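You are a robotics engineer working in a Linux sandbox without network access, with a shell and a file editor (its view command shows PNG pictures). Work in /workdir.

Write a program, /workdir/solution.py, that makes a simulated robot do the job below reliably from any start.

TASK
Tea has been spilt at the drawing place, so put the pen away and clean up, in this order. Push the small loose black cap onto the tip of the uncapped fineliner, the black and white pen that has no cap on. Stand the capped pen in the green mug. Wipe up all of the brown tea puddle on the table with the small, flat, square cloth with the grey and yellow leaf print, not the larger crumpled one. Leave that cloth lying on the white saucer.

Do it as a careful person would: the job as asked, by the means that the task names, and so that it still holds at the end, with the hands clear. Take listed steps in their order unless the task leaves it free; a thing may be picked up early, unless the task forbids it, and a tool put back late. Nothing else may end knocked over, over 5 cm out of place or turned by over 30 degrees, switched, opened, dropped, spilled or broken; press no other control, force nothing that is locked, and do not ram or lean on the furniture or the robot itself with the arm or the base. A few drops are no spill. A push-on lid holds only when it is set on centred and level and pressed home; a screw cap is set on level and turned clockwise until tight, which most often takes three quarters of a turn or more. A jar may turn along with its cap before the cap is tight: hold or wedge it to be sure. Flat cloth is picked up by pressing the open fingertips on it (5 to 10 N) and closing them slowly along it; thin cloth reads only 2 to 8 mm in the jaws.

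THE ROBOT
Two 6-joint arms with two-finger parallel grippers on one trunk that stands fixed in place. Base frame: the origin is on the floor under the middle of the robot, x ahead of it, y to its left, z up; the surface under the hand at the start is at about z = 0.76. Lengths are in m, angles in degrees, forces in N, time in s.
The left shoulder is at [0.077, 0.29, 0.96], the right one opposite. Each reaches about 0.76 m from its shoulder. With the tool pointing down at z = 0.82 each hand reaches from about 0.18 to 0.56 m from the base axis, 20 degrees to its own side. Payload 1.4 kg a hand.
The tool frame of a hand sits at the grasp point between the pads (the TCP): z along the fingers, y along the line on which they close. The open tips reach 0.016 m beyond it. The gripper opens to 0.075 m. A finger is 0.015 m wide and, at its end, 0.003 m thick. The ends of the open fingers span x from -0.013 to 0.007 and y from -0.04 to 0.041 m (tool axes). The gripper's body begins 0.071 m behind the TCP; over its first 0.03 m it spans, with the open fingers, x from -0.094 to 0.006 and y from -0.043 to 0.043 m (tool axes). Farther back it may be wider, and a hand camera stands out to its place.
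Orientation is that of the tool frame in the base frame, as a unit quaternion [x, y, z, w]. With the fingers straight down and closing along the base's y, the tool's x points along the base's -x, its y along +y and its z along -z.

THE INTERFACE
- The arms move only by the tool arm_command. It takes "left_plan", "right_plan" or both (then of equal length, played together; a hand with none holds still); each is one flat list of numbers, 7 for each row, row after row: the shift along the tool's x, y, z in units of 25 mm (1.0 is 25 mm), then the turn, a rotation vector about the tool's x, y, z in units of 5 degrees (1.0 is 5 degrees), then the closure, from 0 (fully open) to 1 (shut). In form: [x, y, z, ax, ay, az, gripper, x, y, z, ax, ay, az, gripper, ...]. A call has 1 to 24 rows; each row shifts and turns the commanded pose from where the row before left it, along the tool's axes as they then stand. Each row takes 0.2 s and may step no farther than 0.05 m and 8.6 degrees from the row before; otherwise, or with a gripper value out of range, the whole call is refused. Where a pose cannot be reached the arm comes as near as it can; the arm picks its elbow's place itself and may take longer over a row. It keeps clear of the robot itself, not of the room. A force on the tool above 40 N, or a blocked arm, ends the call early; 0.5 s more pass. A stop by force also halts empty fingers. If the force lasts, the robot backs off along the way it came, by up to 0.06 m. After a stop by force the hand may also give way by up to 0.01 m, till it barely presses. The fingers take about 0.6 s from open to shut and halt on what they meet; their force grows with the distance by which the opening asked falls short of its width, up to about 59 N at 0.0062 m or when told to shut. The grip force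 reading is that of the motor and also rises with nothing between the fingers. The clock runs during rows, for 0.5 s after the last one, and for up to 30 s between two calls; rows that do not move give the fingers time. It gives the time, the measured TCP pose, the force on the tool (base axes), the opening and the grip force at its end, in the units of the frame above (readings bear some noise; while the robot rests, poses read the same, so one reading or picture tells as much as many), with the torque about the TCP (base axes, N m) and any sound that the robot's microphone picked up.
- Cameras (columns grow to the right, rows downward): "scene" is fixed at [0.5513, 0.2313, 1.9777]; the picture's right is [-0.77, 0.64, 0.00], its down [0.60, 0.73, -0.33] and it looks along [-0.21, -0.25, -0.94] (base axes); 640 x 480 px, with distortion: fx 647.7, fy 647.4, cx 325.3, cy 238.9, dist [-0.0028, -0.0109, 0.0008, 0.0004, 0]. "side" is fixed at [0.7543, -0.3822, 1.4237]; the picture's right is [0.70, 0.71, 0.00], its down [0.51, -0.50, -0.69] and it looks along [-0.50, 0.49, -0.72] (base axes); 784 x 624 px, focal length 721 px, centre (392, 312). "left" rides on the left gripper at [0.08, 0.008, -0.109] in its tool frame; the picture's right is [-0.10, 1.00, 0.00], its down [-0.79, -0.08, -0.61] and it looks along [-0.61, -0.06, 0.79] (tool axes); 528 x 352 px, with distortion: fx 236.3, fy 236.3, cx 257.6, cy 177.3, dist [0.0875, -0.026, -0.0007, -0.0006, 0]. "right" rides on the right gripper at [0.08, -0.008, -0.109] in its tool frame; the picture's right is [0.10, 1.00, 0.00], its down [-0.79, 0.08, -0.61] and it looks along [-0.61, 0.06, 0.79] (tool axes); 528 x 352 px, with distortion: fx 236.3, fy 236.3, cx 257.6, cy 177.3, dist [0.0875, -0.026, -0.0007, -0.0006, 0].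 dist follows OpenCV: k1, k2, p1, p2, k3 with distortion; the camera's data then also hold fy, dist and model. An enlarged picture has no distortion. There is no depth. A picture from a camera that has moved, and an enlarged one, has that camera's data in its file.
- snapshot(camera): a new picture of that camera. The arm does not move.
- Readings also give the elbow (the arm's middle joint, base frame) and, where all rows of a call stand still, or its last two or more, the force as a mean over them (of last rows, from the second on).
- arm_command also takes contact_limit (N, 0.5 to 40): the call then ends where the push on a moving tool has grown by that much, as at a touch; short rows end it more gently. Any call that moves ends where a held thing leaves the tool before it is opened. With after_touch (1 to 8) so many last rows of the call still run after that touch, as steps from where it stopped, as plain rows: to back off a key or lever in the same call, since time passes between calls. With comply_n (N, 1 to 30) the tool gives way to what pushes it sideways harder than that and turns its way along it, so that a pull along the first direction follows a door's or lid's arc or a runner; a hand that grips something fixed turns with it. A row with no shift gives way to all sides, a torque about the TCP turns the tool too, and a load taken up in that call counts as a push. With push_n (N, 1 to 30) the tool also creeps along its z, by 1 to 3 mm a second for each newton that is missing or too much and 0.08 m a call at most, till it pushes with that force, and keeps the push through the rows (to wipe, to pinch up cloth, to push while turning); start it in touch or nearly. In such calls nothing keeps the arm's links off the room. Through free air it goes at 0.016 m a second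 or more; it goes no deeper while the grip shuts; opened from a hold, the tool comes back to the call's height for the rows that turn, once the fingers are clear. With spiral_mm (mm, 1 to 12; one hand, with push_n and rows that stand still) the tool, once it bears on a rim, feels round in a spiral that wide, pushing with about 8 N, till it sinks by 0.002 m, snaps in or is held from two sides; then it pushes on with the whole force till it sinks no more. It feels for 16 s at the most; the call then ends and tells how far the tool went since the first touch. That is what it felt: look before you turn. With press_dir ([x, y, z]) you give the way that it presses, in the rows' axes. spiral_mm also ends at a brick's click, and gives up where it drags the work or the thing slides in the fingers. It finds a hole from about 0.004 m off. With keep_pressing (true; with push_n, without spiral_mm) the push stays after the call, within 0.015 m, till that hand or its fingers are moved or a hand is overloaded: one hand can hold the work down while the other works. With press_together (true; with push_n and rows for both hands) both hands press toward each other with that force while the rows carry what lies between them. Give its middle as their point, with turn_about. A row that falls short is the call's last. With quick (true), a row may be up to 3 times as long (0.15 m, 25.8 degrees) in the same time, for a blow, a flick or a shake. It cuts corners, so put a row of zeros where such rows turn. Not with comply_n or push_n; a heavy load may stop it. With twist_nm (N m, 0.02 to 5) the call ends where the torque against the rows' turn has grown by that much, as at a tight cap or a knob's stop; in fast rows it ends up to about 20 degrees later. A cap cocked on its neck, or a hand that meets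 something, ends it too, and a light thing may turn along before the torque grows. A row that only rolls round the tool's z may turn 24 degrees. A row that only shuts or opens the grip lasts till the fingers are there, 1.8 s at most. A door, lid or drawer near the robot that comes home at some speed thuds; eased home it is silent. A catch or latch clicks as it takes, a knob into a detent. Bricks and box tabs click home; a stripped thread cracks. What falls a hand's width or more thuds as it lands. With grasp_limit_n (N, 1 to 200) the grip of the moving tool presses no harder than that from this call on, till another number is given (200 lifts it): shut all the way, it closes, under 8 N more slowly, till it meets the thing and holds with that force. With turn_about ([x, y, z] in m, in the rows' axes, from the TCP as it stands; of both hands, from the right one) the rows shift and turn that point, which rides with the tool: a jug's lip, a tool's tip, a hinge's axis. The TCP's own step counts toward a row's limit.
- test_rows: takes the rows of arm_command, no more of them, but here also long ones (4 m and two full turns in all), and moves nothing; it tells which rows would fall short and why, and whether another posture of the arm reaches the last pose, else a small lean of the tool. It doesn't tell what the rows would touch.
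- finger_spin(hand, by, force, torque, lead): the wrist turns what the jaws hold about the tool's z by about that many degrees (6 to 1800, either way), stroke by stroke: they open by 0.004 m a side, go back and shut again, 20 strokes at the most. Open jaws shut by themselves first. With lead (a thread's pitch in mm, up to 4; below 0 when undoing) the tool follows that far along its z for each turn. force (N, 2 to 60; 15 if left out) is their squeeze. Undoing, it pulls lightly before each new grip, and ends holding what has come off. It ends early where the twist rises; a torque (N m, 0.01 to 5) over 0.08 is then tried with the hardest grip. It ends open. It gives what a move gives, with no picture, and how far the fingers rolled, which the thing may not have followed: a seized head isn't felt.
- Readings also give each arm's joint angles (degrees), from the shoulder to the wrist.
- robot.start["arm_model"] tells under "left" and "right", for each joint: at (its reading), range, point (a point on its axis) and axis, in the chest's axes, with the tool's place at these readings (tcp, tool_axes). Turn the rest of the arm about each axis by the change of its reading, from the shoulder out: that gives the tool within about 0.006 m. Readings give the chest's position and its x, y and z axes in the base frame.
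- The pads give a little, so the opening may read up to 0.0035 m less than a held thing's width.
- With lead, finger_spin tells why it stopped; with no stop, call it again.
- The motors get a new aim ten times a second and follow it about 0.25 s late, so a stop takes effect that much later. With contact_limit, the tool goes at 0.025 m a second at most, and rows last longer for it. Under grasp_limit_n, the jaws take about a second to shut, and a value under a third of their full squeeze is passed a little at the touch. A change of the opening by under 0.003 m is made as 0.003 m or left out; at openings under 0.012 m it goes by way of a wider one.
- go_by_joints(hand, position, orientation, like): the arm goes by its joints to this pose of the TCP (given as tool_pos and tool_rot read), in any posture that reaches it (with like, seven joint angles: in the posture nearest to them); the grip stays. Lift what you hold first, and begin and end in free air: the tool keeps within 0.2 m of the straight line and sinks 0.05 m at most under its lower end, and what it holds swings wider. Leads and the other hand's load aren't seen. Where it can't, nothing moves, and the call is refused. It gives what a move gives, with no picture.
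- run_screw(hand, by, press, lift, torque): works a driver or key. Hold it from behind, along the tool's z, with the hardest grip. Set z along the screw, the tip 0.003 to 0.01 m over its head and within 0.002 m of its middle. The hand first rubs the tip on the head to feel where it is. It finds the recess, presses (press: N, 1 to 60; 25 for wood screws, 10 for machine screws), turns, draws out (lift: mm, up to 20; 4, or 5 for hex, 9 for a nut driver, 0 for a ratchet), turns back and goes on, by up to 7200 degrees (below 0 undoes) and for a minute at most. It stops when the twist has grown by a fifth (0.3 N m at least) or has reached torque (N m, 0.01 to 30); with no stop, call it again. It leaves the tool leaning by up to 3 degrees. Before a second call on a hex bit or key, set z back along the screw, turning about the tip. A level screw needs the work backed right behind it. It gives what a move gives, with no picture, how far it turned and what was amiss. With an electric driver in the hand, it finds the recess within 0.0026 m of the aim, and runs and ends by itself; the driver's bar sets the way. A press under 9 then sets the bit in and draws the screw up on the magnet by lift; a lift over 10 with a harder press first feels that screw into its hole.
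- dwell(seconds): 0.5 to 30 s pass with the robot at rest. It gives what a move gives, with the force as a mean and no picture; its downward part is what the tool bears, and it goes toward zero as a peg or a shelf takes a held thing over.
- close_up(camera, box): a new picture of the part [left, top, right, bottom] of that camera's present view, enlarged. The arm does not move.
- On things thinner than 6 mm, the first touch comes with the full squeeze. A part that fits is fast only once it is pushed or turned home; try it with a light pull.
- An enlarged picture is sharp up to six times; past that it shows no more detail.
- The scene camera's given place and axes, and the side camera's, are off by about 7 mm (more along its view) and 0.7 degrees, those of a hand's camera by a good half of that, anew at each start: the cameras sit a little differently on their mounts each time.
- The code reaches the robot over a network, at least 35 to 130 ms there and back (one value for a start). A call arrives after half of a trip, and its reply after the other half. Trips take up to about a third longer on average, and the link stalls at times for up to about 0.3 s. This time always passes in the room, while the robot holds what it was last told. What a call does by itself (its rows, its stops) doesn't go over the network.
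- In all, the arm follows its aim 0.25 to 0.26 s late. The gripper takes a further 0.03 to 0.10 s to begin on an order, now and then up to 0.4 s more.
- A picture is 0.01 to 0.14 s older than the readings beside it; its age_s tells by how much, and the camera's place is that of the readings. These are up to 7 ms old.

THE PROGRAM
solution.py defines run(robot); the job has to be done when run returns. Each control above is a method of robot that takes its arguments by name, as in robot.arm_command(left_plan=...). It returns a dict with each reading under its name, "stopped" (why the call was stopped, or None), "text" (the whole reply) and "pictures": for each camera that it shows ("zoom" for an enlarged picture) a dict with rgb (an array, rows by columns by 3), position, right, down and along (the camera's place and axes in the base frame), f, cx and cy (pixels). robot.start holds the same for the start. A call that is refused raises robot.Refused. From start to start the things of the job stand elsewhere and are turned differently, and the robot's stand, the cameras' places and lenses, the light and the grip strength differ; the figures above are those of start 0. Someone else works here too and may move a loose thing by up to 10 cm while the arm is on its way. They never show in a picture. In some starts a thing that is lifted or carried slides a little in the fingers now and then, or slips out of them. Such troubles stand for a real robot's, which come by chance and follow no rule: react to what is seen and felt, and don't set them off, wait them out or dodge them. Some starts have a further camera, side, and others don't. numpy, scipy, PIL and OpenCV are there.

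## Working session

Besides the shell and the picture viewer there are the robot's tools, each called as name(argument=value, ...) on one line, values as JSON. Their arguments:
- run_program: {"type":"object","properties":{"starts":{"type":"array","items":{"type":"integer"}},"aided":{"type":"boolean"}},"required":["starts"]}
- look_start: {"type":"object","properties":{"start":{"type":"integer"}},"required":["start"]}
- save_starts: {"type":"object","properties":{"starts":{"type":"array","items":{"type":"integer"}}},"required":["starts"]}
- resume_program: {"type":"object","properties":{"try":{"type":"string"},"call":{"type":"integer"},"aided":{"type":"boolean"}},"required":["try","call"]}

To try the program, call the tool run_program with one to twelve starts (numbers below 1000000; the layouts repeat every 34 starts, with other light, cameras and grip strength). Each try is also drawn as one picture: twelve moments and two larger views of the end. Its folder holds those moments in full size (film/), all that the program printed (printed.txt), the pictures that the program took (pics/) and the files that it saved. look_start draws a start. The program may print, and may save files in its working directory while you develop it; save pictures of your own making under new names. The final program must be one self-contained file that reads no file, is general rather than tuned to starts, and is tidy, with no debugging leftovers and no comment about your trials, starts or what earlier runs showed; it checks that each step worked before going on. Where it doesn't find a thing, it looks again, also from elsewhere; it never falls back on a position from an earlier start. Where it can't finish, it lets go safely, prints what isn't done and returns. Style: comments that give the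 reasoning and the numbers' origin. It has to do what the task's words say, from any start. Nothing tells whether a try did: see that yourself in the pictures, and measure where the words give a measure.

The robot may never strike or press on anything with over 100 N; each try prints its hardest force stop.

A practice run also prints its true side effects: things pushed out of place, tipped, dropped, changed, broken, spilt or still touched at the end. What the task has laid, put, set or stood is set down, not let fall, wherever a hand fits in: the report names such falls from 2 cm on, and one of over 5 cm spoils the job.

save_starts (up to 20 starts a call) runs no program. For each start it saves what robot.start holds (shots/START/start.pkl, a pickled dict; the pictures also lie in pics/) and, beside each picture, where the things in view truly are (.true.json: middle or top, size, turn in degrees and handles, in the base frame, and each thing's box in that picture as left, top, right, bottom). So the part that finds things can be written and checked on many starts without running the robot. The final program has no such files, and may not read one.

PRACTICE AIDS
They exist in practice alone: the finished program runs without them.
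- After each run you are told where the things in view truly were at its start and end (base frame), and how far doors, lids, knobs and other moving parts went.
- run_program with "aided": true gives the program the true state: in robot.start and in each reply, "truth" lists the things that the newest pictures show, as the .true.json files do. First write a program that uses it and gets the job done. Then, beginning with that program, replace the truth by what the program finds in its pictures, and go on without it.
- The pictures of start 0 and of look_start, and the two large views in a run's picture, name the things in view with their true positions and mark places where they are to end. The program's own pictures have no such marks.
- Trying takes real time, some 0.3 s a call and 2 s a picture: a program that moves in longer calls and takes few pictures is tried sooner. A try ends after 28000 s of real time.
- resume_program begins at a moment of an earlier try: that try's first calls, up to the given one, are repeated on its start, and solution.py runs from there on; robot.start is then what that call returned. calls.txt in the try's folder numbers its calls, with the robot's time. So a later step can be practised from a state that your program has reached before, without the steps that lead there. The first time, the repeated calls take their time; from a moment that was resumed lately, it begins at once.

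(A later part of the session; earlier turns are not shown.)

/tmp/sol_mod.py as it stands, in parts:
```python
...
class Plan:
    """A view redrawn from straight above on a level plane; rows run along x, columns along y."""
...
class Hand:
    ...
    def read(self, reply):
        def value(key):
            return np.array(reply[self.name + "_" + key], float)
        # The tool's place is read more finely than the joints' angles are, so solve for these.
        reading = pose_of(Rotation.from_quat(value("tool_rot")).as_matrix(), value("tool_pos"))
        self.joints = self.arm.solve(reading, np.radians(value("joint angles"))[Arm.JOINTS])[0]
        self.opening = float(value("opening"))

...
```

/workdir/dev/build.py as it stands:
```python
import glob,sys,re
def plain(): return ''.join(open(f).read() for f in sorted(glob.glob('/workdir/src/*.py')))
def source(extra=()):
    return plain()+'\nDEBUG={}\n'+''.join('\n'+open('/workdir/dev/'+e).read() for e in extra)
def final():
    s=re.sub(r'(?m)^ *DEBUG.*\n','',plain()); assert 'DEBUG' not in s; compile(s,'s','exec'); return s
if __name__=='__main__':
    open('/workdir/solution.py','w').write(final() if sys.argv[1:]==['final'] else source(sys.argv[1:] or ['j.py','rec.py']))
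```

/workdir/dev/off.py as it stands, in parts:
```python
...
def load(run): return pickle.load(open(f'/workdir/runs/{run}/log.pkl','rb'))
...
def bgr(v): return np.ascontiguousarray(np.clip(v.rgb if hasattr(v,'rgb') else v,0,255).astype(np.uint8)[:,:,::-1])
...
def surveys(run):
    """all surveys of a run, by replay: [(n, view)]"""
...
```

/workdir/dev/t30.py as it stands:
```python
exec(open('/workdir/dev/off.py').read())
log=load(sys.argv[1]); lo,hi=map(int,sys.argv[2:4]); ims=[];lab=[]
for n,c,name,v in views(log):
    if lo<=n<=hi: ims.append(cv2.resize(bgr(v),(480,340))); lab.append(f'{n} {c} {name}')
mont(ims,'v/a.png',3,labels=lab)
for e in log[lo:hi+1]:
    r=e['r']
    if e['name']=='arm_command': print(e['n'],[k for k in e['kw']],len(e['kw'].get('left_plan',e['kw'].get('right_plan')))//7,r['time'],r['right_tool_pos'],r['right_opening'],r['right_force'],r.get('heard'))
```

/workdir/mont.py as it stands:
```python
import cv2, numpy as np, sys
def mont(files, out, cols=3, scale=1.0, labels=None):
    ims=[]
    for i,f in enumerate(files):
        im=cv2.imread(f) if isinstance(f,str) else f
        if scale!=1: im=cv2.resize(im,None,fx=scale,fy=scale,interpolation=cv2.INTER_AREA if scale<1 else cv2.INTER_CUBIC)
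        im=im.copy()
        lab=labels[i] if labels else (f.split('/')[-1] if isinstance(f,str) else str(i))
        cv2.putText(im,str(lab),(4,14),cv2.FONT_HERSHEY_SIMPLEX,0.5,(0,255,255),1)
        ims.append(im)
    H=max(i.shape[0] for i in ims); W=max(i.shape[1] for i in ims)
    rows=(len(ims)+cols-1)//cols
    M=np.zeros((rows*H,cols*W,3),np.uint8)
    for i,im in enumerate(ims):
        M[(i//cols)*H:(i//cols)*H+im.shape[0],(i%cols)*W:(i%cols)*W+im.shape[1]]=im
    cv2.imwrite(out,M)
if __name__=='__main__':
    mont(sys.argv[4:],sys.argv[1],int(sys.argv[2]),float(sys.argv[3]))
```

run_program(starts=[208,209,210,211,212,213,214,215,216,217,218,219])

```text
start 208: the program ran to its end; ended at 282 s after 177 calls; force stops 0; side effects: none; picture: runs/026_start208/film.png
truly, at the start (base frame, m): 0.5 mm fineliner pen middle [0.416, 0.084, 0.765], turned -99.0 degrees; leaf print cloth middle [0.442, 0.163, 0.763], its own corners [[0.397, 0.215, 0.762], [0.392, 0.205, 0.766], [0.488, 0.206, 0.766], [0.493, 0.204, 0.762]], 55% lying open; saucer middle [0.338, -0.113, 0.769], turned -179.0 degrees; pressed seed head middle [0.344, 0.395, 0.773], turned -90.0 degrees; pen cap middle [0.339, 0.0, 0.779], turned -90.0 degrees; pressed dandelion middle [0.397, 0.407, 0.773], turned -90.0 degrees; mobile phone middle [0.397, 0.503, 0.764], turned -89.0 degrees; pressed rock rose middle [0.323, 0.306, 0.773], turned -90.0 degrees; pressed dandelion leaf middle [0.371, 0.335, 0.773], turned -90.0 degrees; mug middle [0.486, -0.243, 0.807], turned 80.0 degrees; blotting board middle [0.404, 0.338, 0.772], turned -90.0 degrees; flower press board middle [0.396, 0.331, 0.766], turned -91.0 degrees; pressed cranesbill middle [0.343, 0.276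, 0.773], turned -90.0 degrees; 0.3 mm fineliner pen middle [0.415, 0.59, 0.765], turned -101.0 degrees; pressed daisy middle [0.473, 0.384, 0.774], turned -90.0 degrees; magnifying glass middle [0.45, 0.558, 0.764], turned -5.0 degrees
truly, at the end (base frame, m): 0.5 mm fineliner pen middle [0.476, -0.268, 0.821], turned -35.0 degrees; leaf print cloth middle [0.338, -0.112, 0.783], its own corners [[0.338, -0.077, 0.767], [0.334, -0.062, 0.779], [0.381, -0.122, 0.773], [0.371, -0.128, 0.767]], 22% lying open; saucer middle [0.338, -0.113, 0.769], turned -179.0 degrees; pressed seed head middle [0.344, 0.395, 0.773], turned -90.0 degrees; pressed rock rose middle [0.323, 0.306, 0.773], turned -90.0 degrees; pressed dandelion leaf middle [0.371, 0.335, 0.773], turned -90.0 degrees; magnifying glass middle [0.4, -0.429, 0.764], turned -90.0 degrees; blotting board middle [0.404, 0.338, 0.772], turned -90.0 degrees; flower press board middle [0.396, 0.331, 0.766], turned -91.0 degrees; pressed cranesbill middle [0.343, 0.276, 0.773], turned -90.0 degrees; pencil middle [0.489, -0.6, 0.764], turned -90.0 degrees; pressed daisy middle [0.473, 0.384, 0.774], turned -90.0 degrees; pen cap middle [0.459, -0.292, 0.869], turned -65.0 degrees; pressed flowering sprig middle [0.443, 0.288, 0.773], turned -90.0 degrees
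truly, parts that move: phone side button slides from 0 (shut) to 1 (open) mm: -0 at the start, -0 to -0 on the way, -0 at the end; ink pad lid turns from 0 (shut) to 170 (open) degrees: -0 at the start, -0 to -0 on the way, -0 at the end
[9 5s] INJECT ('move', 'pen', 0.02, -0.05)
[9 5s] INJECT ('move', 'saucer', 0, -0.09)
[12] While capping the pen, the saucer has been moved.
[24] While capping the pen, the pen has been moved.
Not done: nothing
[177 280s] tea [126, 0] cpu 47

start 209: the program ran to its end; ended at 296 s after 164 calls; force stops 0; side effects: none; picture: runs/026_start209/film.png
truly, at the start (base frame, m): 0.5 mm fineliner pen middle [0.416, 0.084, 0.765], turned -99.0 degrees; mug top [0.504, -0.253, 0.767], turned 109.0 degrees; leaf print cloth middle [0.442, 0.163, 0.763], its own corners [[0.397, 0.215, 0.762], [0.392, 0.205, 0.766], [0.488, 0.206, 0.766], [0.493, 0.204, 0.762]], 55% lying open; saucer middle [0.343, -0.222, 0.769], turned 88.0 degrees; pen cap middle [0.339, 0.0, 0.779], turned -90.0 degrees; mug middle [0.498, -0.236, 0.807], turned 109.0 degrees; pressed cranesbill middle [0.343, 0.276, 0.773], turned -90.0 degrees; magnifying glass middle [0.4, -0.429, 0.764], turned -90.0 degrees; pressed rock rose middle [0.323, 0.306, 0.773], turned -90.0 degrees; pressed flowering sprig middle [0.443, 0.288, 0.773], turned -90.0 degrees; round glass cup middle [0.557, 0.214, 0.794], turned -48.0 degrees; pressed dandelion leaf middle [0.371, 0.335, 0.773], turned -90.0 degrees; flower press board middle [0.396, 0.331, 0.766], turned -91.0 degrees; blotting board middle [0.404, 0.338, 0.772], turned -90.0 degrees; lemongrass bunch middle [0.592, 0.149, 0.875], turned -90.0 degrees; lemongrass vase middle [0.622,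 0.122, 0.796], turned -90.0 degrees
truly, at the end (base frame, m): 0.5 mm fineliner pen middle [0.495, -0.263, 0.822], turned -25.0 degrees; mug top [0.504, -0.253, 0.767], turned 109.0 degrees; leaf print cloth middle [0.345, -0.222, 0.782], its own corners [[0.352, -0.197, 0.767], [0.344, -0.173, 0.775], [0.384, -0.228, 0.775], [0.38, -0.223, 0.77]], 23% lying open; saucer middle [0.343, -0.222, 0.769], turned 88.0 degrees; pressed seed head middle [0.344, 0.395, 0.773], turned -90.0 degrees; mobile phone middle [0.397, 0.503, 0.764], turned -89.0 degrees; pressed dandelion middle [0.398, 0.407, 0.773], turned -90.0 degrees; magnifying glass middle [0.4, -0.429, 0.764], turned -90.0 degrees; pressed rock rose middle [0.323, 0.306, 0.773], turned -90.0 degrees; pressed dandelion leaf middle [0.371, 0.335, 0.773], turned -90.0 degrees; blotting board middle [0.404, 0.338, 0.772], turned -90.0 degrees; flower press board middle [0.396, 0.331, 0.766], turned -91.0 degrees; pressed cranesbill middle [0.343, 0.276, 0.773], turned -90.0 degrees; pressed daisy middle [0.473, 0.384, 0.774], turned -90.0 degrees; pencil middle [0.489, -0.6, 0.764], turned -90.0 degrees; pen cap middle [0.483, -0.287, 0.872], turned -55.0 degrees
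truly, parts that move: teapot plunger slides from 0 (shut) to 45 (open) mm: -0 at the start, -0 to -0 on the way, -0 at the end; ink pad lid turns from 0 (shut) to 170 (open) degrees: -0 at the start, -0 to -0 on the way, -0 at the end
[6 6s] INJECT ('move', 'cap', -0.03, 0.06)
[6 6s] INJECT ('move', 'mug', 0, 0.08)
[9] While capping the pen, the mug has been moved.
[32] While capping the pen, the cap has been moved.
Not done: nothing
[164 294s] tea [36, 0] cpu 49

start 210: the program ran to its end; ended at 284 s after 166 calls; force stops 0; side effects: none; picture: runs/026_start210/film.png
truly, at the start (base frame, m): 0.5 mm fineliner pen middle [0.416, 0.134, 0.765], turned -99.0 degrees; mug top [0.47, -0.182, 0.767], turned -13.0 degrees; leaf print cloth middle [0.442, 0.213, 0.763], its own corners [[0.397, 0.265, 0.762], [0.392, 0.255, 0.766], [0.488, 0.256, 0.766], [0.493, 0.254, 0.762]], 55% lying open; saucer middle [0.329, -0.075, 0.769], turned 10.0 degrees; pen cap middle [0.339, 0.05, 0.779], turned -90.0 degrees; pressed cranesbill middle [0.343, 0.326, 0.773], turned -90.0 degrees; mug middle [0.487, -0.186, 0.807], turned -13.0 degrees; pressed rock rose middle [0.323, 0.356, 0.773], turned -90.0 degrees; pressed flowering sprig middle [0.443, 0.338, 0.773], turned -90.0 degrees; round glass cup middle [0.557, 0.264, 0.794], turned -48.0 degrees; pressed dandelion leaf middle [0.371, 0.385, 0.773], turned -90.0 degrees; flower press board middle [0.396, 0.381, 0.766], turned -91.0 degrees; blotting board middle [0.404, 0.388, 0.772], turned -90.0 degrees; lemongrass bunch middle [0.592, 0.199, 0.875], turned -90.0 degrees; lemongrass vase middle [0.622, 0.172, 0.796], turned -90.0 degrees; pressed seed head middle [0.344, 0.445, 0.773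], turned -90.0 degrees
truly, at the end (base frame, m): 0.5 mm fineliner pen middle [0.462, -0.194, 0.823], turned -88.0 degrees; mug top [0.47, -0.182, 0.767], turned -13.0 degrees; leaf print cloth middle [0.33, -0.075, 0.78], its own corners [[0.34, -0.051, 0.767], [0.338, -0.03, 0.774], [0.367, -0.083, 0.771], [0.363, -0.089, 0.767]], 23% lying open; saucer middle [0.329, -0.075, 0.769], turned 10.0 degrees; pressed seed head middle [0.344, 0.445, 0.773], turned -90.0 degrees; pressed rock rose middle [0.323, 0.356, 0.773], turned -90.0 degrees; pressed dandelion middle [0.398, 0.457, 0.773], turned -90.0 degrees; mobile phone middle [0.397, 0.553, 0.764], turned -89.0 degrees; pressed dandelion leaf middle [0.371, 0.385, 0.773], turned -90.0 degrees; blotting board middle [0.404, 0.388, 0.772], turned -90.0 degrees; flower press board middle [0.396, 0.381, 0.766], turned -91.0 degrees; pressed cranesbill middle [0.343, 0.326, 0.773], turned -90.0 degrees; 0.3 mm fineliner pen middle [0.415, 0.64, 0.765], turned -101.0 degrees; magnifying glass middle [0.4, -0.379, 0.764], turned -90.0 degrees; magnifying glass middle [0.45, 0.608, 0.764], turned -5.0 degrees; pressed daisy middle [0.473, 0.434, 0.774], turned -90.0 degrees
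truly, parts that move: phone side button slides from 0 (shut) to 1 (open) mm: -0 at the start, -0 to -0 on the way, -0 at the end; teapot plunger slides from 0 (shut) to 45 (open) mm: -0 at the start, -0 to -0 on the way, -0 at the end; ink pad lid turns from 0 (shut) to 170 (open) degrees: -0 at the start, -0 to -0 on the way, -0 at the end
[7 6s] INJECT ('move', 'cloth', -0.1, 0)
[7 6s] INJECT ('move', 'mug', -0.02, -0.03)
[10] While capping the pen, the mug has been moved.
[21] While capping the pen, the cloth has been moved.
Not done: nothing
[166 282s] tea [61, 5] cpu 45

start 211: the program ran to its end; ended at 309 s after 190 calls; force stops 0; side effects: none; picture: runs/026_start211/film.png
truly, at the start (base frame, m): 0.5 mm fineliner pen middle [0.466, 0.034, 0.765], turned -99.0 degrees; mug top [0.536, -0.3, 0.767], turned 58.0 degrees; leaf print cloth middle [0.492, 0.113, 0.763], its own corners [[0.447, 0.165, 0.762], [0.442, 0.155, 0.766], [0.538, 0.156, 0.766], [0.543, 0.154, 0.762]], 55% lying open; saucer middle [0.379, -0.23, 0.769], turned 122.0 degrees; pressed seed head middle [0.394, 0.345, 0.773], turned -90.0 degrees; mobile phone middle [0.447, 0.453, 0.764], turned -89.0 degrees; pressed dandelion middle [0.448, 0.357, 0.773], turned -90.0 degrees; pressed rock rose middle [0.373, 0.256, 0.773], turned -90.0 degrees; pressed dandelion leaf middle [0.421, 0.285, 0.773], turned -90.0 degrees; pen cap middle [0.389, -0.05, 0.779], turned -90.0 degrees; 0.3 mm fineliner pen middle [0.465, 0.54, 0.765], turned -101.0 degrees; blotting board middle [0.454, 0.288, 0.772], turned -90.0 degrees; mug middle [0.545, -0.285, 0.807], turned 58.0 degrees; flower press board middle [0.446, 0.281, 0.766], turned -91.0 degrees; magnifying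 glass middle [0.5, 0.508, 0.764], turned -5.0 degrees; pressed cranesbill middle [0.393, 0.226, 0.773], turned -90.0 degrees
truly, at the end (base frame, m): 0.5 mm fineliner pen middle [0.526, -0.311, 0.823], turned -57.0 degrees; mug top [0.536, -0.3, 0.767], turned 58.0 degrees; leaf print cloth middle [0.382, -0.229, 0.779], its own corners [[0.352, -0.22, 0.767], [0.363, -0.191, 0.773], [0.434, -0.201, 0.786], [0.426, -0.202, 0.778]], 28% lying open; saucer middle [0.379, -0.23, 0.769], turned 122.0 degrees; magnifying glass middle [0.45, -0.479, 0.764], turned -90.0 degrees; mobile phone middle [0.447, 0.453, 0.764], turned -89.0 degrees; pressed seed head middle [0.394, 0.345, 0.773], turned -90.0 degrees; pressed dandelion middle [0.448, 0.357, 0.773], turned -90.0 degrees; pen cap middle [0.507, -0.327, 0.874], turned -63.0 degrees; pressed rock rose middle [0.373, 0.256, 0.773], turned -90.0 degrees; pressed dandelion leaf middle [0.421, 0.285, 0.773], turned -90.0 degrees; blotting board middle [0.454, 0.288, 0.772], turned -90.0 degrees; flower press board middle [0.446, 0.281, 0.766], turned -91.0 degrees; pencil middle [0.539, -0.65, 0.764], turned -90.0 degrees; pressed cranesbill middle [0.393, 0.226, 0.773], turned -90.0 degrees; pressed daisy middle [0.523, 0.333, 0.774], turned -90.0 degrees
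truly, parts that move: ink pad lid turns from 0 (shut) to 170 (open) degrees: -0 at the start, -0 to -0 on the way, -0 at the end
[7 5s] INJECT ('move', 'cap', 0.015, 0.015)
[7 5s] INJECT ('move', 'saucer', 0, 0.03)
[7 5s] INJECT ('move', 'cloth', -0.02, -0.02)
[10] While capping the pen, the saucer has been moved.
[31] While capping the pen, the cloth has been moved.
[37] While capping the pen, the cap has been moved.
Not done: nothing
[190 308s] tea [81, 0] cpu 52

start 212: the program ran to its end; ended at 300 s after 164 calls; force stops 0; side effects: none; picture: runs/026_start212/film.png
truly, at the start (base frame, m): 0.5 mm fineliner pen middle [0.466, 0.134, 0.765], turned -99.0 degrees; mug top [0.555, -0.184, 0.767], turned -120.0 degrees; leaf print cloth middle [0.492, 0.213, 0.763], its own corners [[0.447, 0.265, 0.762], [0.442, 0.255, 0.766], [0.538, 0.256, 0.766], [0.543, 0.254, 0.762]], 55% lying open; saucer middle [0.379, -0.107, 0.769], turned 126.0 degrees; pen cap middle [0.389, 0.05, 0.779], turned -90.0 degrees; mug middle [0.546, -0.2, 0.807], turned -120.0 degrees; pressed cranesbill middle [0.393, 0.326, 0.773], turned -90.0 degrees; pressed rock rose middle [0.373, 0.356, 0.773], turned -90.0 degrees; magnifying glass middle [0.45, -0.379, 0.764], turned -90.0 degrees; pressed flowering sprig middle [0.493, 0.338, 0.773], turned -90.0 degrees; pressed dandelion leaf middle [0.421, 0.385, 0.773], turned -90.0 degrees; flower press board middle [0.446, 0.381, 0.766], turned -91.0 degrees; blotting board middle [0.454, 0.388, 0.772], turned -90.0 degrees; round glass cup middle [0.607, 0.264, 0.794], turned -48.0 degrees; pressed seed head middle [0.394, 0.445, 0.773], turned -90.0 degrees; lemongrass bunch middle [0.642, 0.199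, 0.875], turned -90.0 degrees
truly, at the end (base frame, m): 0.5 mm fineliner pen middle [0.546, -0.19, 0.821], turned -47.0 degrees; mug top [0.555, -0.184, 0.767], turned -120.0 degrees; leaf print cloth middle [0.38, -0.108, 0.78], its own corners [[0.375, -0.073, 0.767], [0.373, -0.056, 0.777], [0.427, -0.112, 0.775], [0.42, -0.121, 0.773]], 26% lying open; saucer middle [0.379, -0.107, 0.769], turned 126.0 degrees; pressed seed head middle [0.394, 0.445, 0.773], turned -90.0 degrees; pressed rock rose middle [0.373, 0.356, 0.773], turned -90.0 degrees; pressed dandelion middle [0.448, 0.457, 0.773], turned -90.0 degrees; mobile phone middle [0.447, 0.553, 0.764], turned -89.0 degrees; pressed dandelion leaf middle [0.421, 0.385, 0.773], turned -90.0 degrees; pressed cranesbill middle [0.393, 0.326, 0.773], turned -90.0 degrees; blotting board middle [0.454, 0.388, 0.772], turned -90.0 degrees; 0.3 mm fineliner pen middle [0.465, 0.64, 0.765], turned -101.0 degrees; flower press board middle [0.446, 0.381, 0.766], turned -91.0 degrees; magnifying glass middle [0.45, -0.379, 0.764], turned -90.0 degrees; magnifying glass middle [0.5, 0.608, 0.764], turned -5.0 degrees; pencil middle [0.491, 0.645, 0.764], turned 79.0 degrees
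truly, parts that move: phone side button slides from 0 (shut) to 1 (open) mm: -0 at the start, -0 to -0 on the way, -0 at the end; ink pad lid turns from 0 (shut) to 170 (open) degrees: -0 at the start, -0 to -0 on the way, -0 at the end
[6 6s] INJECT ('move', 'pen', -0.03, 0.005)
[6 6s] INJECT ('move', 'mug', 0, -0.09)
[9] While capping the pen, the mug has been moved.
[19] While capping the pen, the pen has been moved.
Not done: nothing
[164 298s] tea [173, 0] cpu 47

start 213: the program ran to its end; ended at 265 s after 141 calls; force stops 0; side effects: none; picture: runs/026_start213/film.png
truly, at the start (base frame, m): 0.5 mm fineliner pen middle [0.466, 0.084, 0.765], turned -99.0 degrees; mug top [0.539, -0.223, 0.767], turned 97.0 degrees; leaf print cloth middle [0.492, 0.163, 0.763], its own corners [[0.447, 0.215, 0.762], [0.442, 0.205, 0.766], [0.538, 0.206, 0.766], [0.543, 0.204, 0.762]], 55% lying open; saucer middle [0.374, -0.28, 0.769], turned -101.0 degrees; pen cap middle [0.389, 0.0, 0.779], turned -90.0 degrees; pressed cranesbill middle [0.393, 0.276, 0.773], turned -90.0 degrees; pressed rock rose middle [0.373, 0.306, 0.773], turned -90.0 degrees; mug middle [0.537, -0.205, 0.807], turned 97.0 degrees; pressed dandelion leaf middle [0.421, 0.335, 0.773], turned -90.0 degrees; magnifying glass middle [0.45, -0.429, 0.764], turned -90.0 degrees; flower press board middle [0.446, 0.331, 0.766], turned -91.0 degrees; pressed flowering sprig middle [0.493, 0.288, 0.773], turned -90.0 degrees; blotting board middle [0.454, 0.338, 0.772], turned -90.0 degrees; pressed seed head middle [0.394, 0.395, 0.773], turned -90.0 degrees; round glass cup middle [0.607, 0.214, 0.794], turned -48.0 degrees; pressed dandelion middle [0.448, 0.407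, 0.773], turned -90.0 degrees
truly, at the end (base frame, m): 0.5 mm fineliner pen middle [0.529, -0.238, 0.825], turned -84.0 degrees; mug top [0.539, -0.223, 0.767], turned 97.0 degrees; leaf print cloth middle [0.373, -0.281, 0.779], its own corners [[0.349, -0.279, 0.766], [0.367, -0.249, 0.768], [0.428, -0.26, 0.78], [0.408, -0.265, 0.767]], 28% lying open; saucer middle [0.374, -0.28, 0.769], turned -101.0 degrees; pressed seed head middle [0.394, 0.395, 0.773], turned -90.0 degrees; mobile phone middle [0.447, 0.503, 0.764], turned -89.0 degrees; pressed dandelion middle [0.448, 0.407, 0.773], turned -90.0 degrees; 0.3 mm fineliner pen middle [0.465, 0.59, 0.765], turned -101.0 degrees; pressed rock rose middle [0.373, 0.306, 0.773], turned -90.0 degrees; magnifying glass middle [0.45, -0.429, 0.764], turned -90.0 degrees; magnifying glass middle [0.5, 0.558, 0.764], turned -5.0 degrees; pressed dandelion leaf middle [0.421, 0.335, 0.773], turned -90.0 degrees; blotting board middle [0.454, 0.338, 0.772], turned -90.0 degrees; flower press board middle [0.446, 0.331, 0.766], turned -91.0 degrees; pencil middle [0.491, 0.595, 0.764], turned 79.0 degrees; pressed cranesbill middle [0.393, 0.276, 0.773], turned -90.0 degrees
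truly, parts that move: phone side button slides from 0 (shut) to 1 (open) mm: -0 at the start, -0 to -0 on the way, -0 at the end; ink pad lid turns from 0 (shut) to 170 (open) degrees: -0 at the start, -0 to -0 on the way, -0 at the end
[17 27s] INJECT ('slide', 'pen', 2, 0.003, -0.003, 8)
[31 49s] INJECT ('slide', 'cap', 2, 0.002, -0.003, -8)
[74 115s] INJECT ('slide', 'capped pen', 5, 0, -0.004, 6)
Not done: nothing
[141 264s] tea [236, 0] cpu 41

start 214: the program ran to its end; ended at 250 s after 143 calls; force stops 0; side effects: none; picture: runs/026_start214/film.png
truly, at the start (base frame, m): 0.5 mm fineliner pen middle [0.466, 0.084, 0.765], turned -99.0 degrees; mug top [0.55, -0.2, 0.767], turned -90.0 degrees; leaf print cloth middle [0.492, 0.163, 0.763], its own corners [[0.447, 0.215, 0.762], [0.442, 0.205, 0.766], [0.538, 0.206, 0.766], [0.543, 0.204, 0.762]], 55% lying open; saucer middle [0.407, -0.282, 0.769], turned -79.0 degrees; pressed seed head middle [0.394, 0.395, 0.773], turned -90.0 degrees; pressed rock rose middle [0.373, 0.306, 0.773], turned -90.0 degrees; pressed dandelion middle [0.447, 0.407, 0.773], turned -90.0 degrees; pen cap middle [0.389, 0.0, 0.779], turned -90.0 degrees; pressed dandelion leaf middle [0.421, 0.335, 0.773], turned -90.0 degrees; mobile phone middle [0.447, 0.503, 0.764], turned -89.0 degrees; blotting board middle [0.454, 0.338, 0.772], turned -90.0 degrees; flower press board middle [0.446, 0.331, 0.766], turned -91.0 degrees; pressed cranesbill middle [0.393, 0.276, 0.773], turned -90.0 degrees; 0.3 mm fineliner pen middle [0.465, 0.59, 0.765], turned -101.0 degrees; pressed daisy middle [0.523, 0.384, 0.774], turned -90.0 degrees; magnifying glass middle [0.5, 0.558, 0.764], turned -5.0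 degrees
truly, at the end (base frame, m): 0.5 mm fineliner pen middle [0.541, -0.206, 0.822], turned -47.0 degrees; mug top [0.55, -0.2, 0.767], turned -90.0 degrees; leaf print cloth middle [0.401, -0.277, 0.781], its own corners [[0.403, -0.248, 0.767], [0.393, -0.253, 0.768], [0.461, -0.274, 0.778], [0.439, -0.266, 0.768]], 28% lying open; saucer middle [0.407, -0.282, 0.769], turned -79.0 degrees; pressed seed head middle [0.394, 0.395, 0.773], turned -90.0 degrees; mobile phone middle [0.447, 0.503, 0.764], turned -89.0 degrees; pressed dandelion middle [0.447, 0.407, 0.773], turned -90.0 degrees; pressed rock rose middle [0.373, 0.306, 0.773], turned -90.0 degrees; 0.3 mm fineliner pen middle [0.465, 0.59, 0.765], turned -101.0 degrees; pressed dandelion leaf middle [0.421, 0.335, 0.773], turned -90.0 degrees; magnifying glass middle [0.45, -0.429, 0.764], turned -90.0 degrees; magnifying glass middle [0.5, 0.558, 0.764], turned -5.0 degrees; blotting board middle [0.454, 0.338, 0.772], turned -90.0 degrees; flower press board middle [0.446, 0.331, 0.766], turned -91.0 degrees; pressed cranesbill middle [0.393, 0.276, 0.773], turned -90.0 degrees; pencil middle [0.491, 0.596, 0.764], turned 79.0 degrees
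truly, parts that move: phone side button slides from 0 (shut) to 1 (open) mm: -0 at the start, -0 to -0 on the way, -0 at the end; ink pad lid turns from 0 (shut) to 170 (open) degrees: -0 at the start, -0 to -0 on the way, -0 at the end
[30 47s] INJECT ('slide', 'pen', 12, 0.004, 0, -5)
[38 59s] INJECT ('slide', 'cap', 6, 0, 0.003, 10)
Not done: nothing
[143 248s] tea [733, 0] cpu 39

start 215: the program ran to its end; ended at 302 s after 171 calls; force stops 0; side effects: none; picture: runs/026_start215/film.png
truly, at the start (base frame, m): 0.5 mm fineliner pen middle [0.416, 0.034, 0.765], turned -99.0 degrees; leaf print cloth middle [0.442, 0.113, 0.763], its own corners [[0.397, 0.165, 0.762], [0.392, 0.155, 0.766], [0.488, 0.156, 0.766], [0.493, 0.154, 0.762]], 55% lying open; saucer middle [0.321, -0.204, 0.769], turned -121.0 degrees; pressed seed head middle [0.344, 0.345, 0.773], turned -90.0 degrees; pressed dandelion middle [0.398, 0.357, 0.773], turned -90.0 degrees; mobile phone middle [0.397, 0.453, 0.764], turned -89.0 degrees; pressed dandelion leaf middle [0.371, 0.285, 0.773], turned -90.0 degrees; pressed rock rose middle [0.323, 0.256, 0.773], turned -90.0 degrees; blotting board middle [0.404, 0.288, 0.772], turned -90.0 degrees; 0.3 mm fineliner pen middle [0.415, 0.54, 0.765], turned -101.0 degrees; mug middle [0.486, -0.316, 0.807], turned -65.0 degrees; flower press board middle [0.396, 0.281, 0.766], turned -91.0 degrees; magnifying glass middle [0.45, 0.508, 0.764], turned -5.0 degrees; pressed daisy middle [0.473, 0.334, 0.774], turned -90.0 degrees; pressed cranesbill middle [0.343, 0.226, 0.773], turned -90.0 degrees; pen cap middle [0.339, -0.05, 0.779], turned -90.0 degrees
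truly, at the end (base frame, m): 0.5 mm fineliner pen middle [0.477, -0.31, 0.821], turned -43.0 degrees; mug top [0.479, -0.3, 0.767], turned -65.0 degrees; leaf print cloth middle [0.324, -0.208, 0.778], its own corners [[0.325, -0.167, 0.767], [0.31, -0.172, 0.775], [0.372, -0.184, 0.779], [0.372, -0.189, 0.777]], 25% lying open; saucer middle [0.321, -0.204, 0.769], turned -121.0 degrees; mobile phone middle [0.397, 0.453, 0.764], turned -89.0 degrees; pressed seed head middle [0.344, 0.345, 0.773], turned -90.0 degrees; magnifying glass middle [0.4, -0.479, 0.764], turned -90.0 degrees; pressed dandelion middle [0.398, 0.357, 0.773], turned -90.0 degrees; pressed rock rose middle [0.323, 0.256, 0.773], turned -90.0 degrees; pressed dandelion leaf middle [0.371, 0.285, 0.773], turned -90.0 degrees; pen cap middle [0.461, -0.335, 0.869], turned -60.0 degrees; blotting board middle [0.404, 0.288, 0.772], turned -90.0 degrees; flower press board middle [0.396, 0.281, 0.766], turned -91.0 degrees; pressed daisy middle [0.473, 0.334, 0.774], turned -90.0 degrees; pencil middle [0.489, -0.65, 0.764], turned -90.0 degrees; pressed cranesbill middle [0.343, 0.226, 0.773], turned -90.0 degrees
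truly, parts that move: ink pad lid turns from 0 (shut) to 170 (open) degrees: -0 at the start, -0 to -0 on the way, -0 at the end
[29 48s] INJECT drop cap [331.6 -34.5 821.7]
[32] While capping the pen, the cap slipped out of the right hand.
Not done: nothing
[171 300s] tea [406, 0] cpu 50

start 216: the program ran to its end; ended at 337 s after 211 calls; force stops 0; side effects: none; picture: runs/026_start216/film.png
truly, at the start (base frame, m): 0.5 mm fineliner pen middle [0.366, 0.134, 0.765], turned -99.0 degrees; mug top [0.45, -0.15, 0.767], turned -90.0 degrees; leaf print cloth middle [0.392, 0.213, 0.763], its own corners [[0.347, 0.265, 0.762], [0.342, 0.255, 0.766], [0.438, 0.256, 0.766], [0.443, 0.254, 0.762]], 55% lying open; saucer middle [0.3, -0.235, 0.769], turned -113.0 degrees; mug middle [0.45, -0.168, 0.807], turned -90.0 degrees; pen cap middle [0.289, 0.05, 0.779], turned -90.0 degrees; pressed cranesbill middle [0.293, 0.326, 0.773], turned -90.0 degrees; pressed rock rose middle [0.273, 0.356, 0.773], turned -90.0 degrees; magnifying glass middle [0.35, -0.379, 0.764], turned -90.0 degrees; pressed flowering sprig middle [0.393, 0.338, 0.773], turned -90.0 degrees; round glass cup middle [0.507, 0.264, 0.794], turned -48.0 degrees; pressed dandelion leaf middle [0.321, 0.385, 0.773], turned -90.0 degrees; flower press board middle [0.346, 0.381, 0.766], turned -91.0 degrees; lemongrass bunch middle [0.542, 0.199, 0.875], turned -90.0 degrees; blotting board middle [0.354, 0.388, 0.772], turned -90.0 degrees; rubber stamp middle [0.57, -0.07, 0.799], turned -90.0 degrees
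truly, at the end (base frame, m): 0.5 mm fineliner pen middle [0.323, -0.033, 0.765], turned -146.0 degrees; mug top [0.45, -0.15, 0.767], turned -90.0 degrees; leaf print cloth middle [0.298, -0.239, 0.778], its own corners [[0.277, -0.206, 0.767], [0.28, -0.204, 0.773], [0.336, -0.197, 0.777], [0.34, -0.206, 0.776]], 26% lying open; saucer middle [0.3, -0.235, 0.769], turned -113.0 degrees; pressed seed head middle [0.294, 0.445, 0.773], turned -90.0 degrees; pressed dandelion middle [0.348, 0.457, 0.773], turned -90.0 degrees; mobile phone middle [0.347, 0.553, 0.764], turned -89.0 degrees; pressed rock rose middle [0.273, 0.356, 0.773], turned -90.0 degrees; pressed dandelion leaf middle [0.321, 0.385, 0.773], turned -90.0 degrees; blotting board middle [0.354, 0.388, 0.772], turned -90.0 degrees; flower press board middle [0.346, 0.381, 0.766], turned -91.0 degrees; pressed cranesbill middle [0.293, 0.326, 0.773], turned -90.0 degrees; 0.3 mm fineliner pen middle [0.365, 0.64, 0.765], turned -101.0 degrees; magnifying glass middle [0.4, 0.608, 0.764], turned -5.0 degrees; pressed daisy middle [0.423, 0.434, 0.774], turned -90.0 degrees; pencil middle [0.439, -0.55, 0.764], turned -90.0 degrees
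truly, parts that move: phone side button slides from 0 (shut) to 1 (open) mm: -0 at the start, -0 to -0 on the way, -0 at the end; teapot plunger slides from 0 (shut) to 45 (open) mm: -0 at the start, -0 to -0 on the way, -0 at the end
[38 59s] INJECT drop cap [303.2 -94.1 878.9]
[41] While capping the pen, the cap slipped out of the right hand.
[63] While capping the pen, the cap is nowhere to be seen.
[83] While capping the pen, the cap is nowhere to be seen.
[103] While capping the pen, the cap is nowhere to be seen.
[123] While capping the pen, the cap is nowhere to be seen.
[144] While capping the pen, the cap is nowhere to be seen.
Not done: capping the pen, standing the pen in the mug
[211 336s] tea [78, 0] cpu 78

start 217: the program ran to its end; ended at 365 s after 218 calls; force stops 0; side effects: none; picture: runs/026_start217/film.png
truly, at the start (base frame, m): 0.5 mm fineliner pen middle [0.416, 0.134, 0.765], turned -99.0 degrees; mug top [0.5, -0.15, 0.767], turned -90.0 degrees; leaf print cloth middle [0.442, 0.213, 0.763], its own corners [[0.397, 0.265, 0.762], [0.392, 0.255, 0.766], [0.488, 0.256, 0.766], [0.493, 0.254, 0.762]], 55% lying open; saucer middle [0.37, -0.215, 0.769], turned -87.0 degrees; pressed seed head middle [0.344, 0.445, 0.773], turned -90.0 degrees; pressed rock rose middle [0.323, 0.356, 0.773], turned -90.0 degrees; pressed dandelion middle [0.398, 0.457, 0.773], turned -90.0 degrees; pressed dandelion leaf middle [0.371, 0.385, 0.773], turned -90.0 degrees; blotting board middle [0.404, 0.388, 0.772], turned -90.0 degrees; pressed cranesbill middle [0.343, 0.326, 0.773], turned -90.0 degrees; flower press board middle [0.396, 0.381, 0.766], turned -91.0 degrees; pen cap middle [0.339, 0.05, 0.779], turned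 -90.0 degrees; mobile phone middle [0.397, 0.553, 0.764], turned -89.0 degrees; pressed daisy middle [0.473, 0.434, 0.774], turned -90.0 degrees; pressed flowering sprig middle [0.443, 0.338, 0.773], turned -90.0 degrees; 0.3 mm fineliner pen middle [0.415, 0.64, 0.765], turned -101.0 degrees
truly, at the end (base frame, m): 0.5 mm fineliner pen middle [0.501, -0.16, 0.821], turned 137.0 degrees; mug top [0.5, -0.15, 0.767], turned -90.0 degrees; leaf print cloth middle [0.373, -0.219, 0.783], its own corners [[0.366, -0.193, 0.766], [0.369, -0.164, 0.776], [0.406, -0.232, 0.772], [0.403, -0.246, 0.774]], 22% lying open; saucer middle [0.37, -0.215, 0.769], turned -87.0 degrees; pressed seed head middle [0.344, 0.445, 0.773], turned -90.0 degrees; mobile phone middle [0.397, 0.553, 0.764], turned -89.0 degrees; pressed dandelion middle [0.398, 0.457, 0.773], turned -90.0 degrees; pressed rock rose middle [0.323, 0.356, 0.773], turned -90.0 degrees; pressed dandelion leaf middle [0.371, 0.385, 0.773], turned -90.0 degrees; 0.3 mm fineliner pen middle [0.415, 0.64, 0.765], turned -101.0 degrees; blotting board middle [0.404, 0.388, 0.772], turned -90.0 degrees; flower press board middle [0.396, 0.381, 0.766], turned -91.0 degrees; magnifying glass middle [0.45, 0.608, 0.764], turned -5.0 degrees; magnifying glass middle [0.4, -0.379, 0.764], turned -90.0 degrees; pressed cranesbill middle [0.343, 0.326, 0.773], turned -90.0 degrees; pencil middle [0.441, 0.645, 0.764], turned 79.0 degrees
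truly, parts that move: ink pad lid turns from 0 (shut) to 170 (open) degrees: -0 at the start, -0 to -0 on the way, -0 at the end
[35 58s] INJECT drop cap [369.7 -58.  891.8]
[38] While capping the pen, the cap slipped out of the right hand.
Not done: nothing
[218 364s] tea [120, 0] cpu 61

start 218: the program ran to its end; ended at 329 s after 214 calls; force stops 0; side effects: none; picture: runs/026_start218/film.png
truly, at the start (base frame, m): 0.5 mm fineliner pen middle [0.366, 0.134, 0.765], turned -99.0 degrees; mug top [0.426, -0.202, 0.767], turned 80.0 degrees; leaf print cloth middle [0.392, 0.213, 0.763], its own corners [[0.347, 0.265, 0.762], [0.342, 0.255, 0.766], [0.438, 0.256, 0.766], [0.443, 0.254, 0.762]], 55% lying open; saucer middle [0.284, -0.077, 0.769], turned -55.0 degrees; mug middle [0.429, -0.184, 0.807], turned 80.0 degrees; pen cap middle [0.289, 0.05, 0.779], turned -90.0 degrees; round glass cup middle [0.507, 0.264, 0.794], turned -48.0 degrees; pressed cranesbill middle [0.293, 0.326, 0.773], turned -90.0 degrees; lemongrass bunch middle [0.542, 0.199, 0.875], turned -90.0 degrees; pressed flowering sprig middle [0.393, 0.338, 0.773], turned -90.0 degrees; pressed rock rose middle [0.273, 0.356, 0.773], turned -90.0 degrees; lemongrass vase middle [0.572, 0.172, 0.796], turned -90.0 degrees; flower press board middle [0.346, 0.381, 0.766], turned -91.0 degrees; pressed dandelion leaf middle [0.321, 0.385, 0.773], turned -90.0 degrees; blotting board middle [0.354, 0.388, 0.772], turned -90.0 degrees; rubber stamp middle [0.57, -0.07, 0.799], turned -90.0 degrees
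truly, at the end (base frame, m): 0.5 mm fineliner pen middle [0.437, -0.211, 0.832], turned 90.0 degrees; mug top [0.426, -0.202, 0.767], turned 80.0 degrees; leaf print cloth middle [0.28, -0.076, 0.777], its own corners [[0.281, -0.026, 0.777], [0.29, -0.023, 0.781], [0.325, -0.106, 0.776], [0.29, -0.109, 0.767]], 30% lying open; saucer middle [0.284, -0.078, 0.769], turned -55.0 degrees; pressed seed head middle [0.294, 0.445, 0.773], turned -90.0 degrees; mobile phone middle [0.347, 0.553, 0.764], turned -89.0 degrees; pressed dandelion middle [0.348, 0.457, 0.773], turned -90.0 degrees; pressed rock rose middle [0.273, 0.356, 0.773], turned -90.0 degrees; pressed dandelion leaf middle [0.321, 0.385, 0.773], turned -90.0 degrees; 0.3 mm fineliner pen middle [0.365, 0.64, 0.765], turned -101.0 degrees; blotting board middle [0.354, 0.388, 0.772], turned -90.0 degrees; magnifying glass middle [0.4, 0.608, 0.764], turned -5.0 degrees; flower press board middle [0.346, 0.381, 0.766], turned -91.0 degrees; magnifying glass middle [0.35, -0.379, 0.764], turned -90.0 degrees; pressed cranesbill middle [0.293, 0.326, 0.773], turned -90.0 degrees; pencil middle [0.391, 0.645, 0.764], turned 79.0 degrees
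truly, parts that move: phone side button slides from 0 (shut) to 1 (open) mm: -0 at the start, -0 to -0 on the way, -0 at the end; ink pad lid turns from 0 (shut) to 170 (open) degrees: -0 at the start, -0 to -0 on the way, -0 at the end
[76 94s]   entry failed [ 4.4  0.6 -0.1]
[111 137s] INJECT drop capped pen [347.7  48.6 864.7]
[114] While standing the pen in the mug, the capped pen slipped out of the right hand.
Not done: nothing
[214 328s] tea [0, 0] cpu 56

start 219: the program ran to its end; ended at 414 s after 230 calls; force stops 0; side effects: none; picture: runs/026_start219/film.png
truly, at the start (base frame, m): 0.5 mm fineliner pen middle [0.366, 0.134, 0.765], turned -99.0 degrees; mug top [0.458, -0.233, 0.767], turned 95.0 degrees; leaf print cloth middle [0.392, 0.213, 0.763], its own corners [[0.347, 0.265, 0.762], [0.342, 0.255, 0.766], [0.438, 0.256, 0.766], [0.443, 0.254, 0.762]], 55% lying open; saucer middle [0.317, -0.129, 0.769], turned -176.0 degrees; pen cap middle [0.289, 0.05, 0.779], turned -90.0 degrees; round glass cup middle [0.507, 0.264, 0.794], turned -48.0 degrees; pressed cranesbill middle [0.293, 0.326, 0.773], turned -90.0 degrees; lemongrass bunch middle [0.542, 0.199, 0.875], turned -90.0 degrees; pressed flowering sprig middle [0.393, 0.338, 0.773], turned -90.0 degrees; lemongrass vase middle [0.572, 0.172, 0.796], turned -90.0 degrees; pressed rock rose middle [0.273, 0.356, 0.773], turned -90.0 degrees; flower press board middle [0.346, 0.381, 0.766], turned -91.0 degrees; pressed dandelion leaf middle [0.321, 0.385, 0.773], turned -90.0 degrees; blotting board middle [0.354, 0.388, 0.772], turned -90.0 degrees; rose petal middle [0.6, 0.217, 0.763], turned 80.0 degrees; mug middle [0.456, -0.215, 0.807], turned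 95.0 degrees
truly, at the end (base frame, m): 0.5 mm fineliner pen middle [0.385, 0.125, 0.765], turned -65.0 degrees; mug top [0.458, -0.233, 0.767], turned 95.0 degrees; leaf print cloth middle [0.317, -0.127, 0.782], its own corners [[0.297, -0.091, 0.772], [0.337, -0.089, 0.774], [0.35, -0.138, 0.771], [0.341, -0.15, 0.767]], 21% lying open; saucer middle [0.317, -0.129, 0.769], turned -176.0 degrees; pen cap middle [0.29, -0.568, 0.765], turned -158.0 degrees; pressed seed head middle [0.294, 0.445, 0.773], turned -90.0 degrees; pressed dandelion middle [0.348, 0.457, 0.773], turned -90.0 degrees; pressed rock rose middle [0.273, 0.356, 0.773], turned -90.0 degrees; pressed dandelion leaf middle [0.321, 0.385, 0.773], turned -90.0 degrees; magnifying glass middle [0.35, -0.379, 0.764], turned -90.0 degrees; blotting board middle [0.354, 0.388, 0.772], turned -90.0 degrees; flower press board middle [0.346, 0.381, 0.766], turned -91.0 degrees; pencil middle [0.439, -0.55, 0.764], turned -90.0 degrees; pressed cranesbill middle [0.293, 0.326, 0.773], turned -90.0 degrees; pressed daisy middle [0.423, 0.434, 0.774], turned -90.0 degrees; pressed flowering sprig middle [0.393, 0.338, 0.773], turned -90.0 degrees
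truly, parts that move: ink pad lid turns from 0 (shut) to 170 (open) degrees: -0 at the start, -0 to -0 on the way, -0 at the end
[28 49s] INJECT drop pen [260.2 183.8 819.8]
[31] While capping the pen, the pen slipped out of the left hand.
[69] While capping the pen, the cap is nowhere to be seen.
[87] While capping the pen, the cap is nowhere to be seen.
[105] While capping the pen, the cap is nowhere to be seen.
[123] While capping the pen, the cap is nowhere to be seen.
[141] While capping the pen, the cap is nowhere to be seen.
[165 267s] INJECT drop cloth [441.6 -56.9 818.5]
[168] While wiping up the tea, the cloth slipped out of the left hand.
Not done: capping the pen, standing the pen in the mug
[230 413s] tea [8, 5] cpu 86
```

```bash
cd /workdir && cut -c1-170 runs/026_start219/fine.txt | head -16; python3 dev/t30.py 026_start219 30 58 | cut -c1-150
```

```text
[10 17s] pick pen loc True (317, 434) moved [0.5 0.1] 0.5deg c 0.61
[12 20s] pick pen loc True (250, 345) moved [-0.   0.2] 0.1deg c 0.64
[21 38s] pick cap loc True (239, 319) moved [-0.1 -0.6] 0.0deg c 0.85
[23 41s] pick cap loc True (181, 247) moved [0.3 0.1] 0.0deg c 0.85
[28 49s] INJECT drop pen
[31 53s] TROUBLE the pen slipped out of the left hand
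[44 75s] pick pen loc True (279, 352) moved [ 0.3 -0.1] 0.0deg c 0.72
[46 78s] pick pen loc True (198, 262) moved [ 0.  -0.2] 0.0deg c 0.71
[69 110s] TROUBLE the cap is nowhere to be seen
[87 134s] TROUBLE the cap is nowhere to be seen
[105 157s] TROUBLE the cap is nowhere to be seen
[123 181s] TROUBLE the cap is nowhere to be seen
[141 204s] TROUBLE the cap is nowhere to be seen
[149 222s] cloth marks {'left': array([1.23, 1.44, 1.43, 1.58]), 'right': array([0.98, 1.43, 1.43, 1.02])}
[157 234s] pressed left tip [380.1 199.9 761.6] open 74.4 F [-0.5, -0.3, 8.5]
[158 253s] shut left tip [381.1 202.4 761.4] open 6.3 F [1.3, 0.3, 8.6]
30 ['left_plan'] 3 51.7 [0.2834, 0.0526, 0.7959] 0.0111 [-1.1, -0.3, 1.2] None
31 ['right_plan'] 2 52.8 [0.2834, 0.0526, 0.7959] 0.0111 [-0.8, -0.3, 2.3] None
32 ['left_plan'] 19 57.5 [0.2834, 0.0527, 0.7959] 0.0111 [-0.1, -2.1, 2.4] None
33 ['left_plan'] 1 59.1 [0.2834, 0.0527, 0.7959] 0.0111 [-0.3, 0.0, 1.0] None
34 ['right_plan'] 3 60.4 [0.2826, 0.0521, 0.8241] 0.0111 [0.5, 1.3, -2.3] None
35 ['right_plan'] 21 65.5 [0.2158, -0.5137, 0.9655] 0.0111 [-1.9, 4.8, -2.6] None
36 ['right_plan'] 1 67.2 [0.2166, -0.5136, 0.9655] 0.0751 [-0.4, 0.7, 0.1] thud
42 ['left_plan'] 19 74.9 [0.2166, -0.5137, 0.9655] 0.0751 [-0.6, -0.6, -1.1] None
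45 ['left_plan'] 3 77.5 [0.2166, -0.5137, 0.9655] 0.0751 [-0.2, 0.3, 0.2] None
47 ['left_plan'] 1 79.6 [0.2166, -0.5137, 0.9655] 0.0751 [0.1, 0.2, -0.2] None
48 ['left_plan'] 6 81.6 [0.2166, -0.5137, 0.9655] 0.0751 [0.6, -0.3, -0.6] None
49 ['grasp_limit_n', 'left_plan'] 1 82.7 [0.2166, -0.5137, 0.9655] 0.0751 [-0.2, -0.1, -0.3] None
50 ['left_plan'] 2 83.7 [0.2166, -0.5137, 0.9655] 0.0751 [-0.1, 0.4, -0.4] None
51 ['left_plan'] 5 85.3 [0.2166, -0.5137, 0.9655] 0.0751 [0.8, 1.1, -0.1] None
52 ['left_plan'] 6 88.5 [0.2166, -0.5137, 0.9655] 0.0751 [0.2, -0.4, -0.7] None
58 ['left_plan'] 9 94.2 [0.2166, -0.5137, 0.9655] 0.0751 [0.2, 0.8, 0.3] None
```

View /workdir/runs/026_start219/film.png

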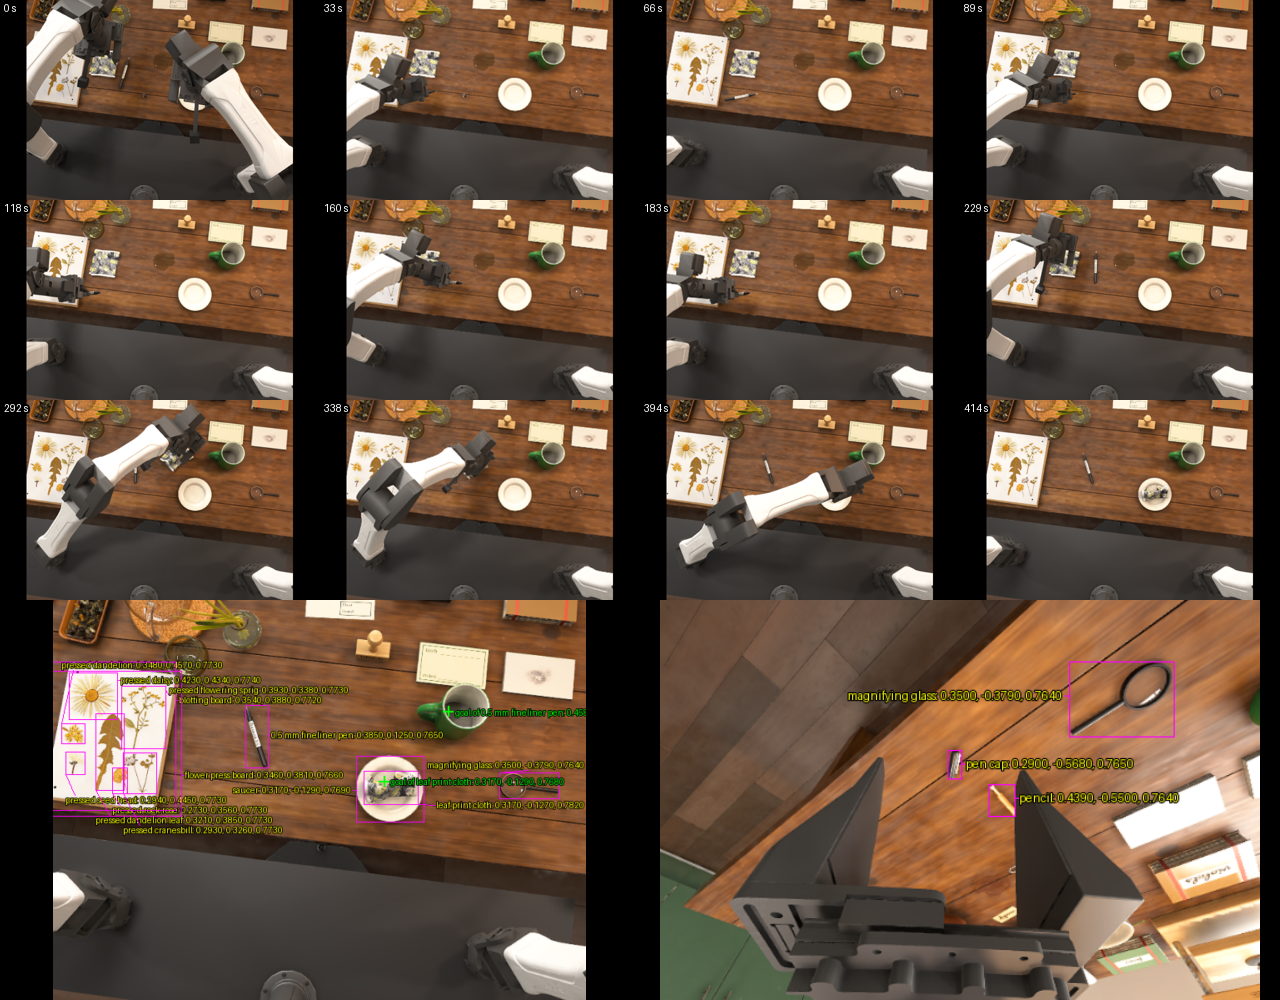

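```bash
cd /workdir && python3 - <<'E'
exec(open('/workdir/dev/off.py').read())
log=load('026_start216')
for e in log[37:44]:
    r=e['r']; print(e['n'],e['name'],r.get('heard'),r.get('right_tool_pos'))
v=surveys('026_start216')[1][1]; p=Plan(v,(0.1,0.62,-0.52,0.3)); cv2.imwrite('v/a.png',cv2.resize(bgr(p.rgb)[::-1,::-1],None,fx=1.3,fy=1.3))
E
grep meeting runs/026_start216/fine.txt | sed 's/.*array//'
```

```text
37 snapshot None None
38 snapshot None None
39 arm_command thud [0.3074, -0.1197, 0.8953]
40 arm_command None [0.3072, -0.1193, 0.8952]
41 arm_command None [0.3072, -0.1194, 0.8951]
42 arm_command None [0.2189, -0.5397, 0.9678]
43 arm_command None [0.2184, -0.5401, 0.9677]
([ 0.3048, -0.0767,  0.8742, -1.6715,  0.4047,  0.5732,  2.2897]))
```

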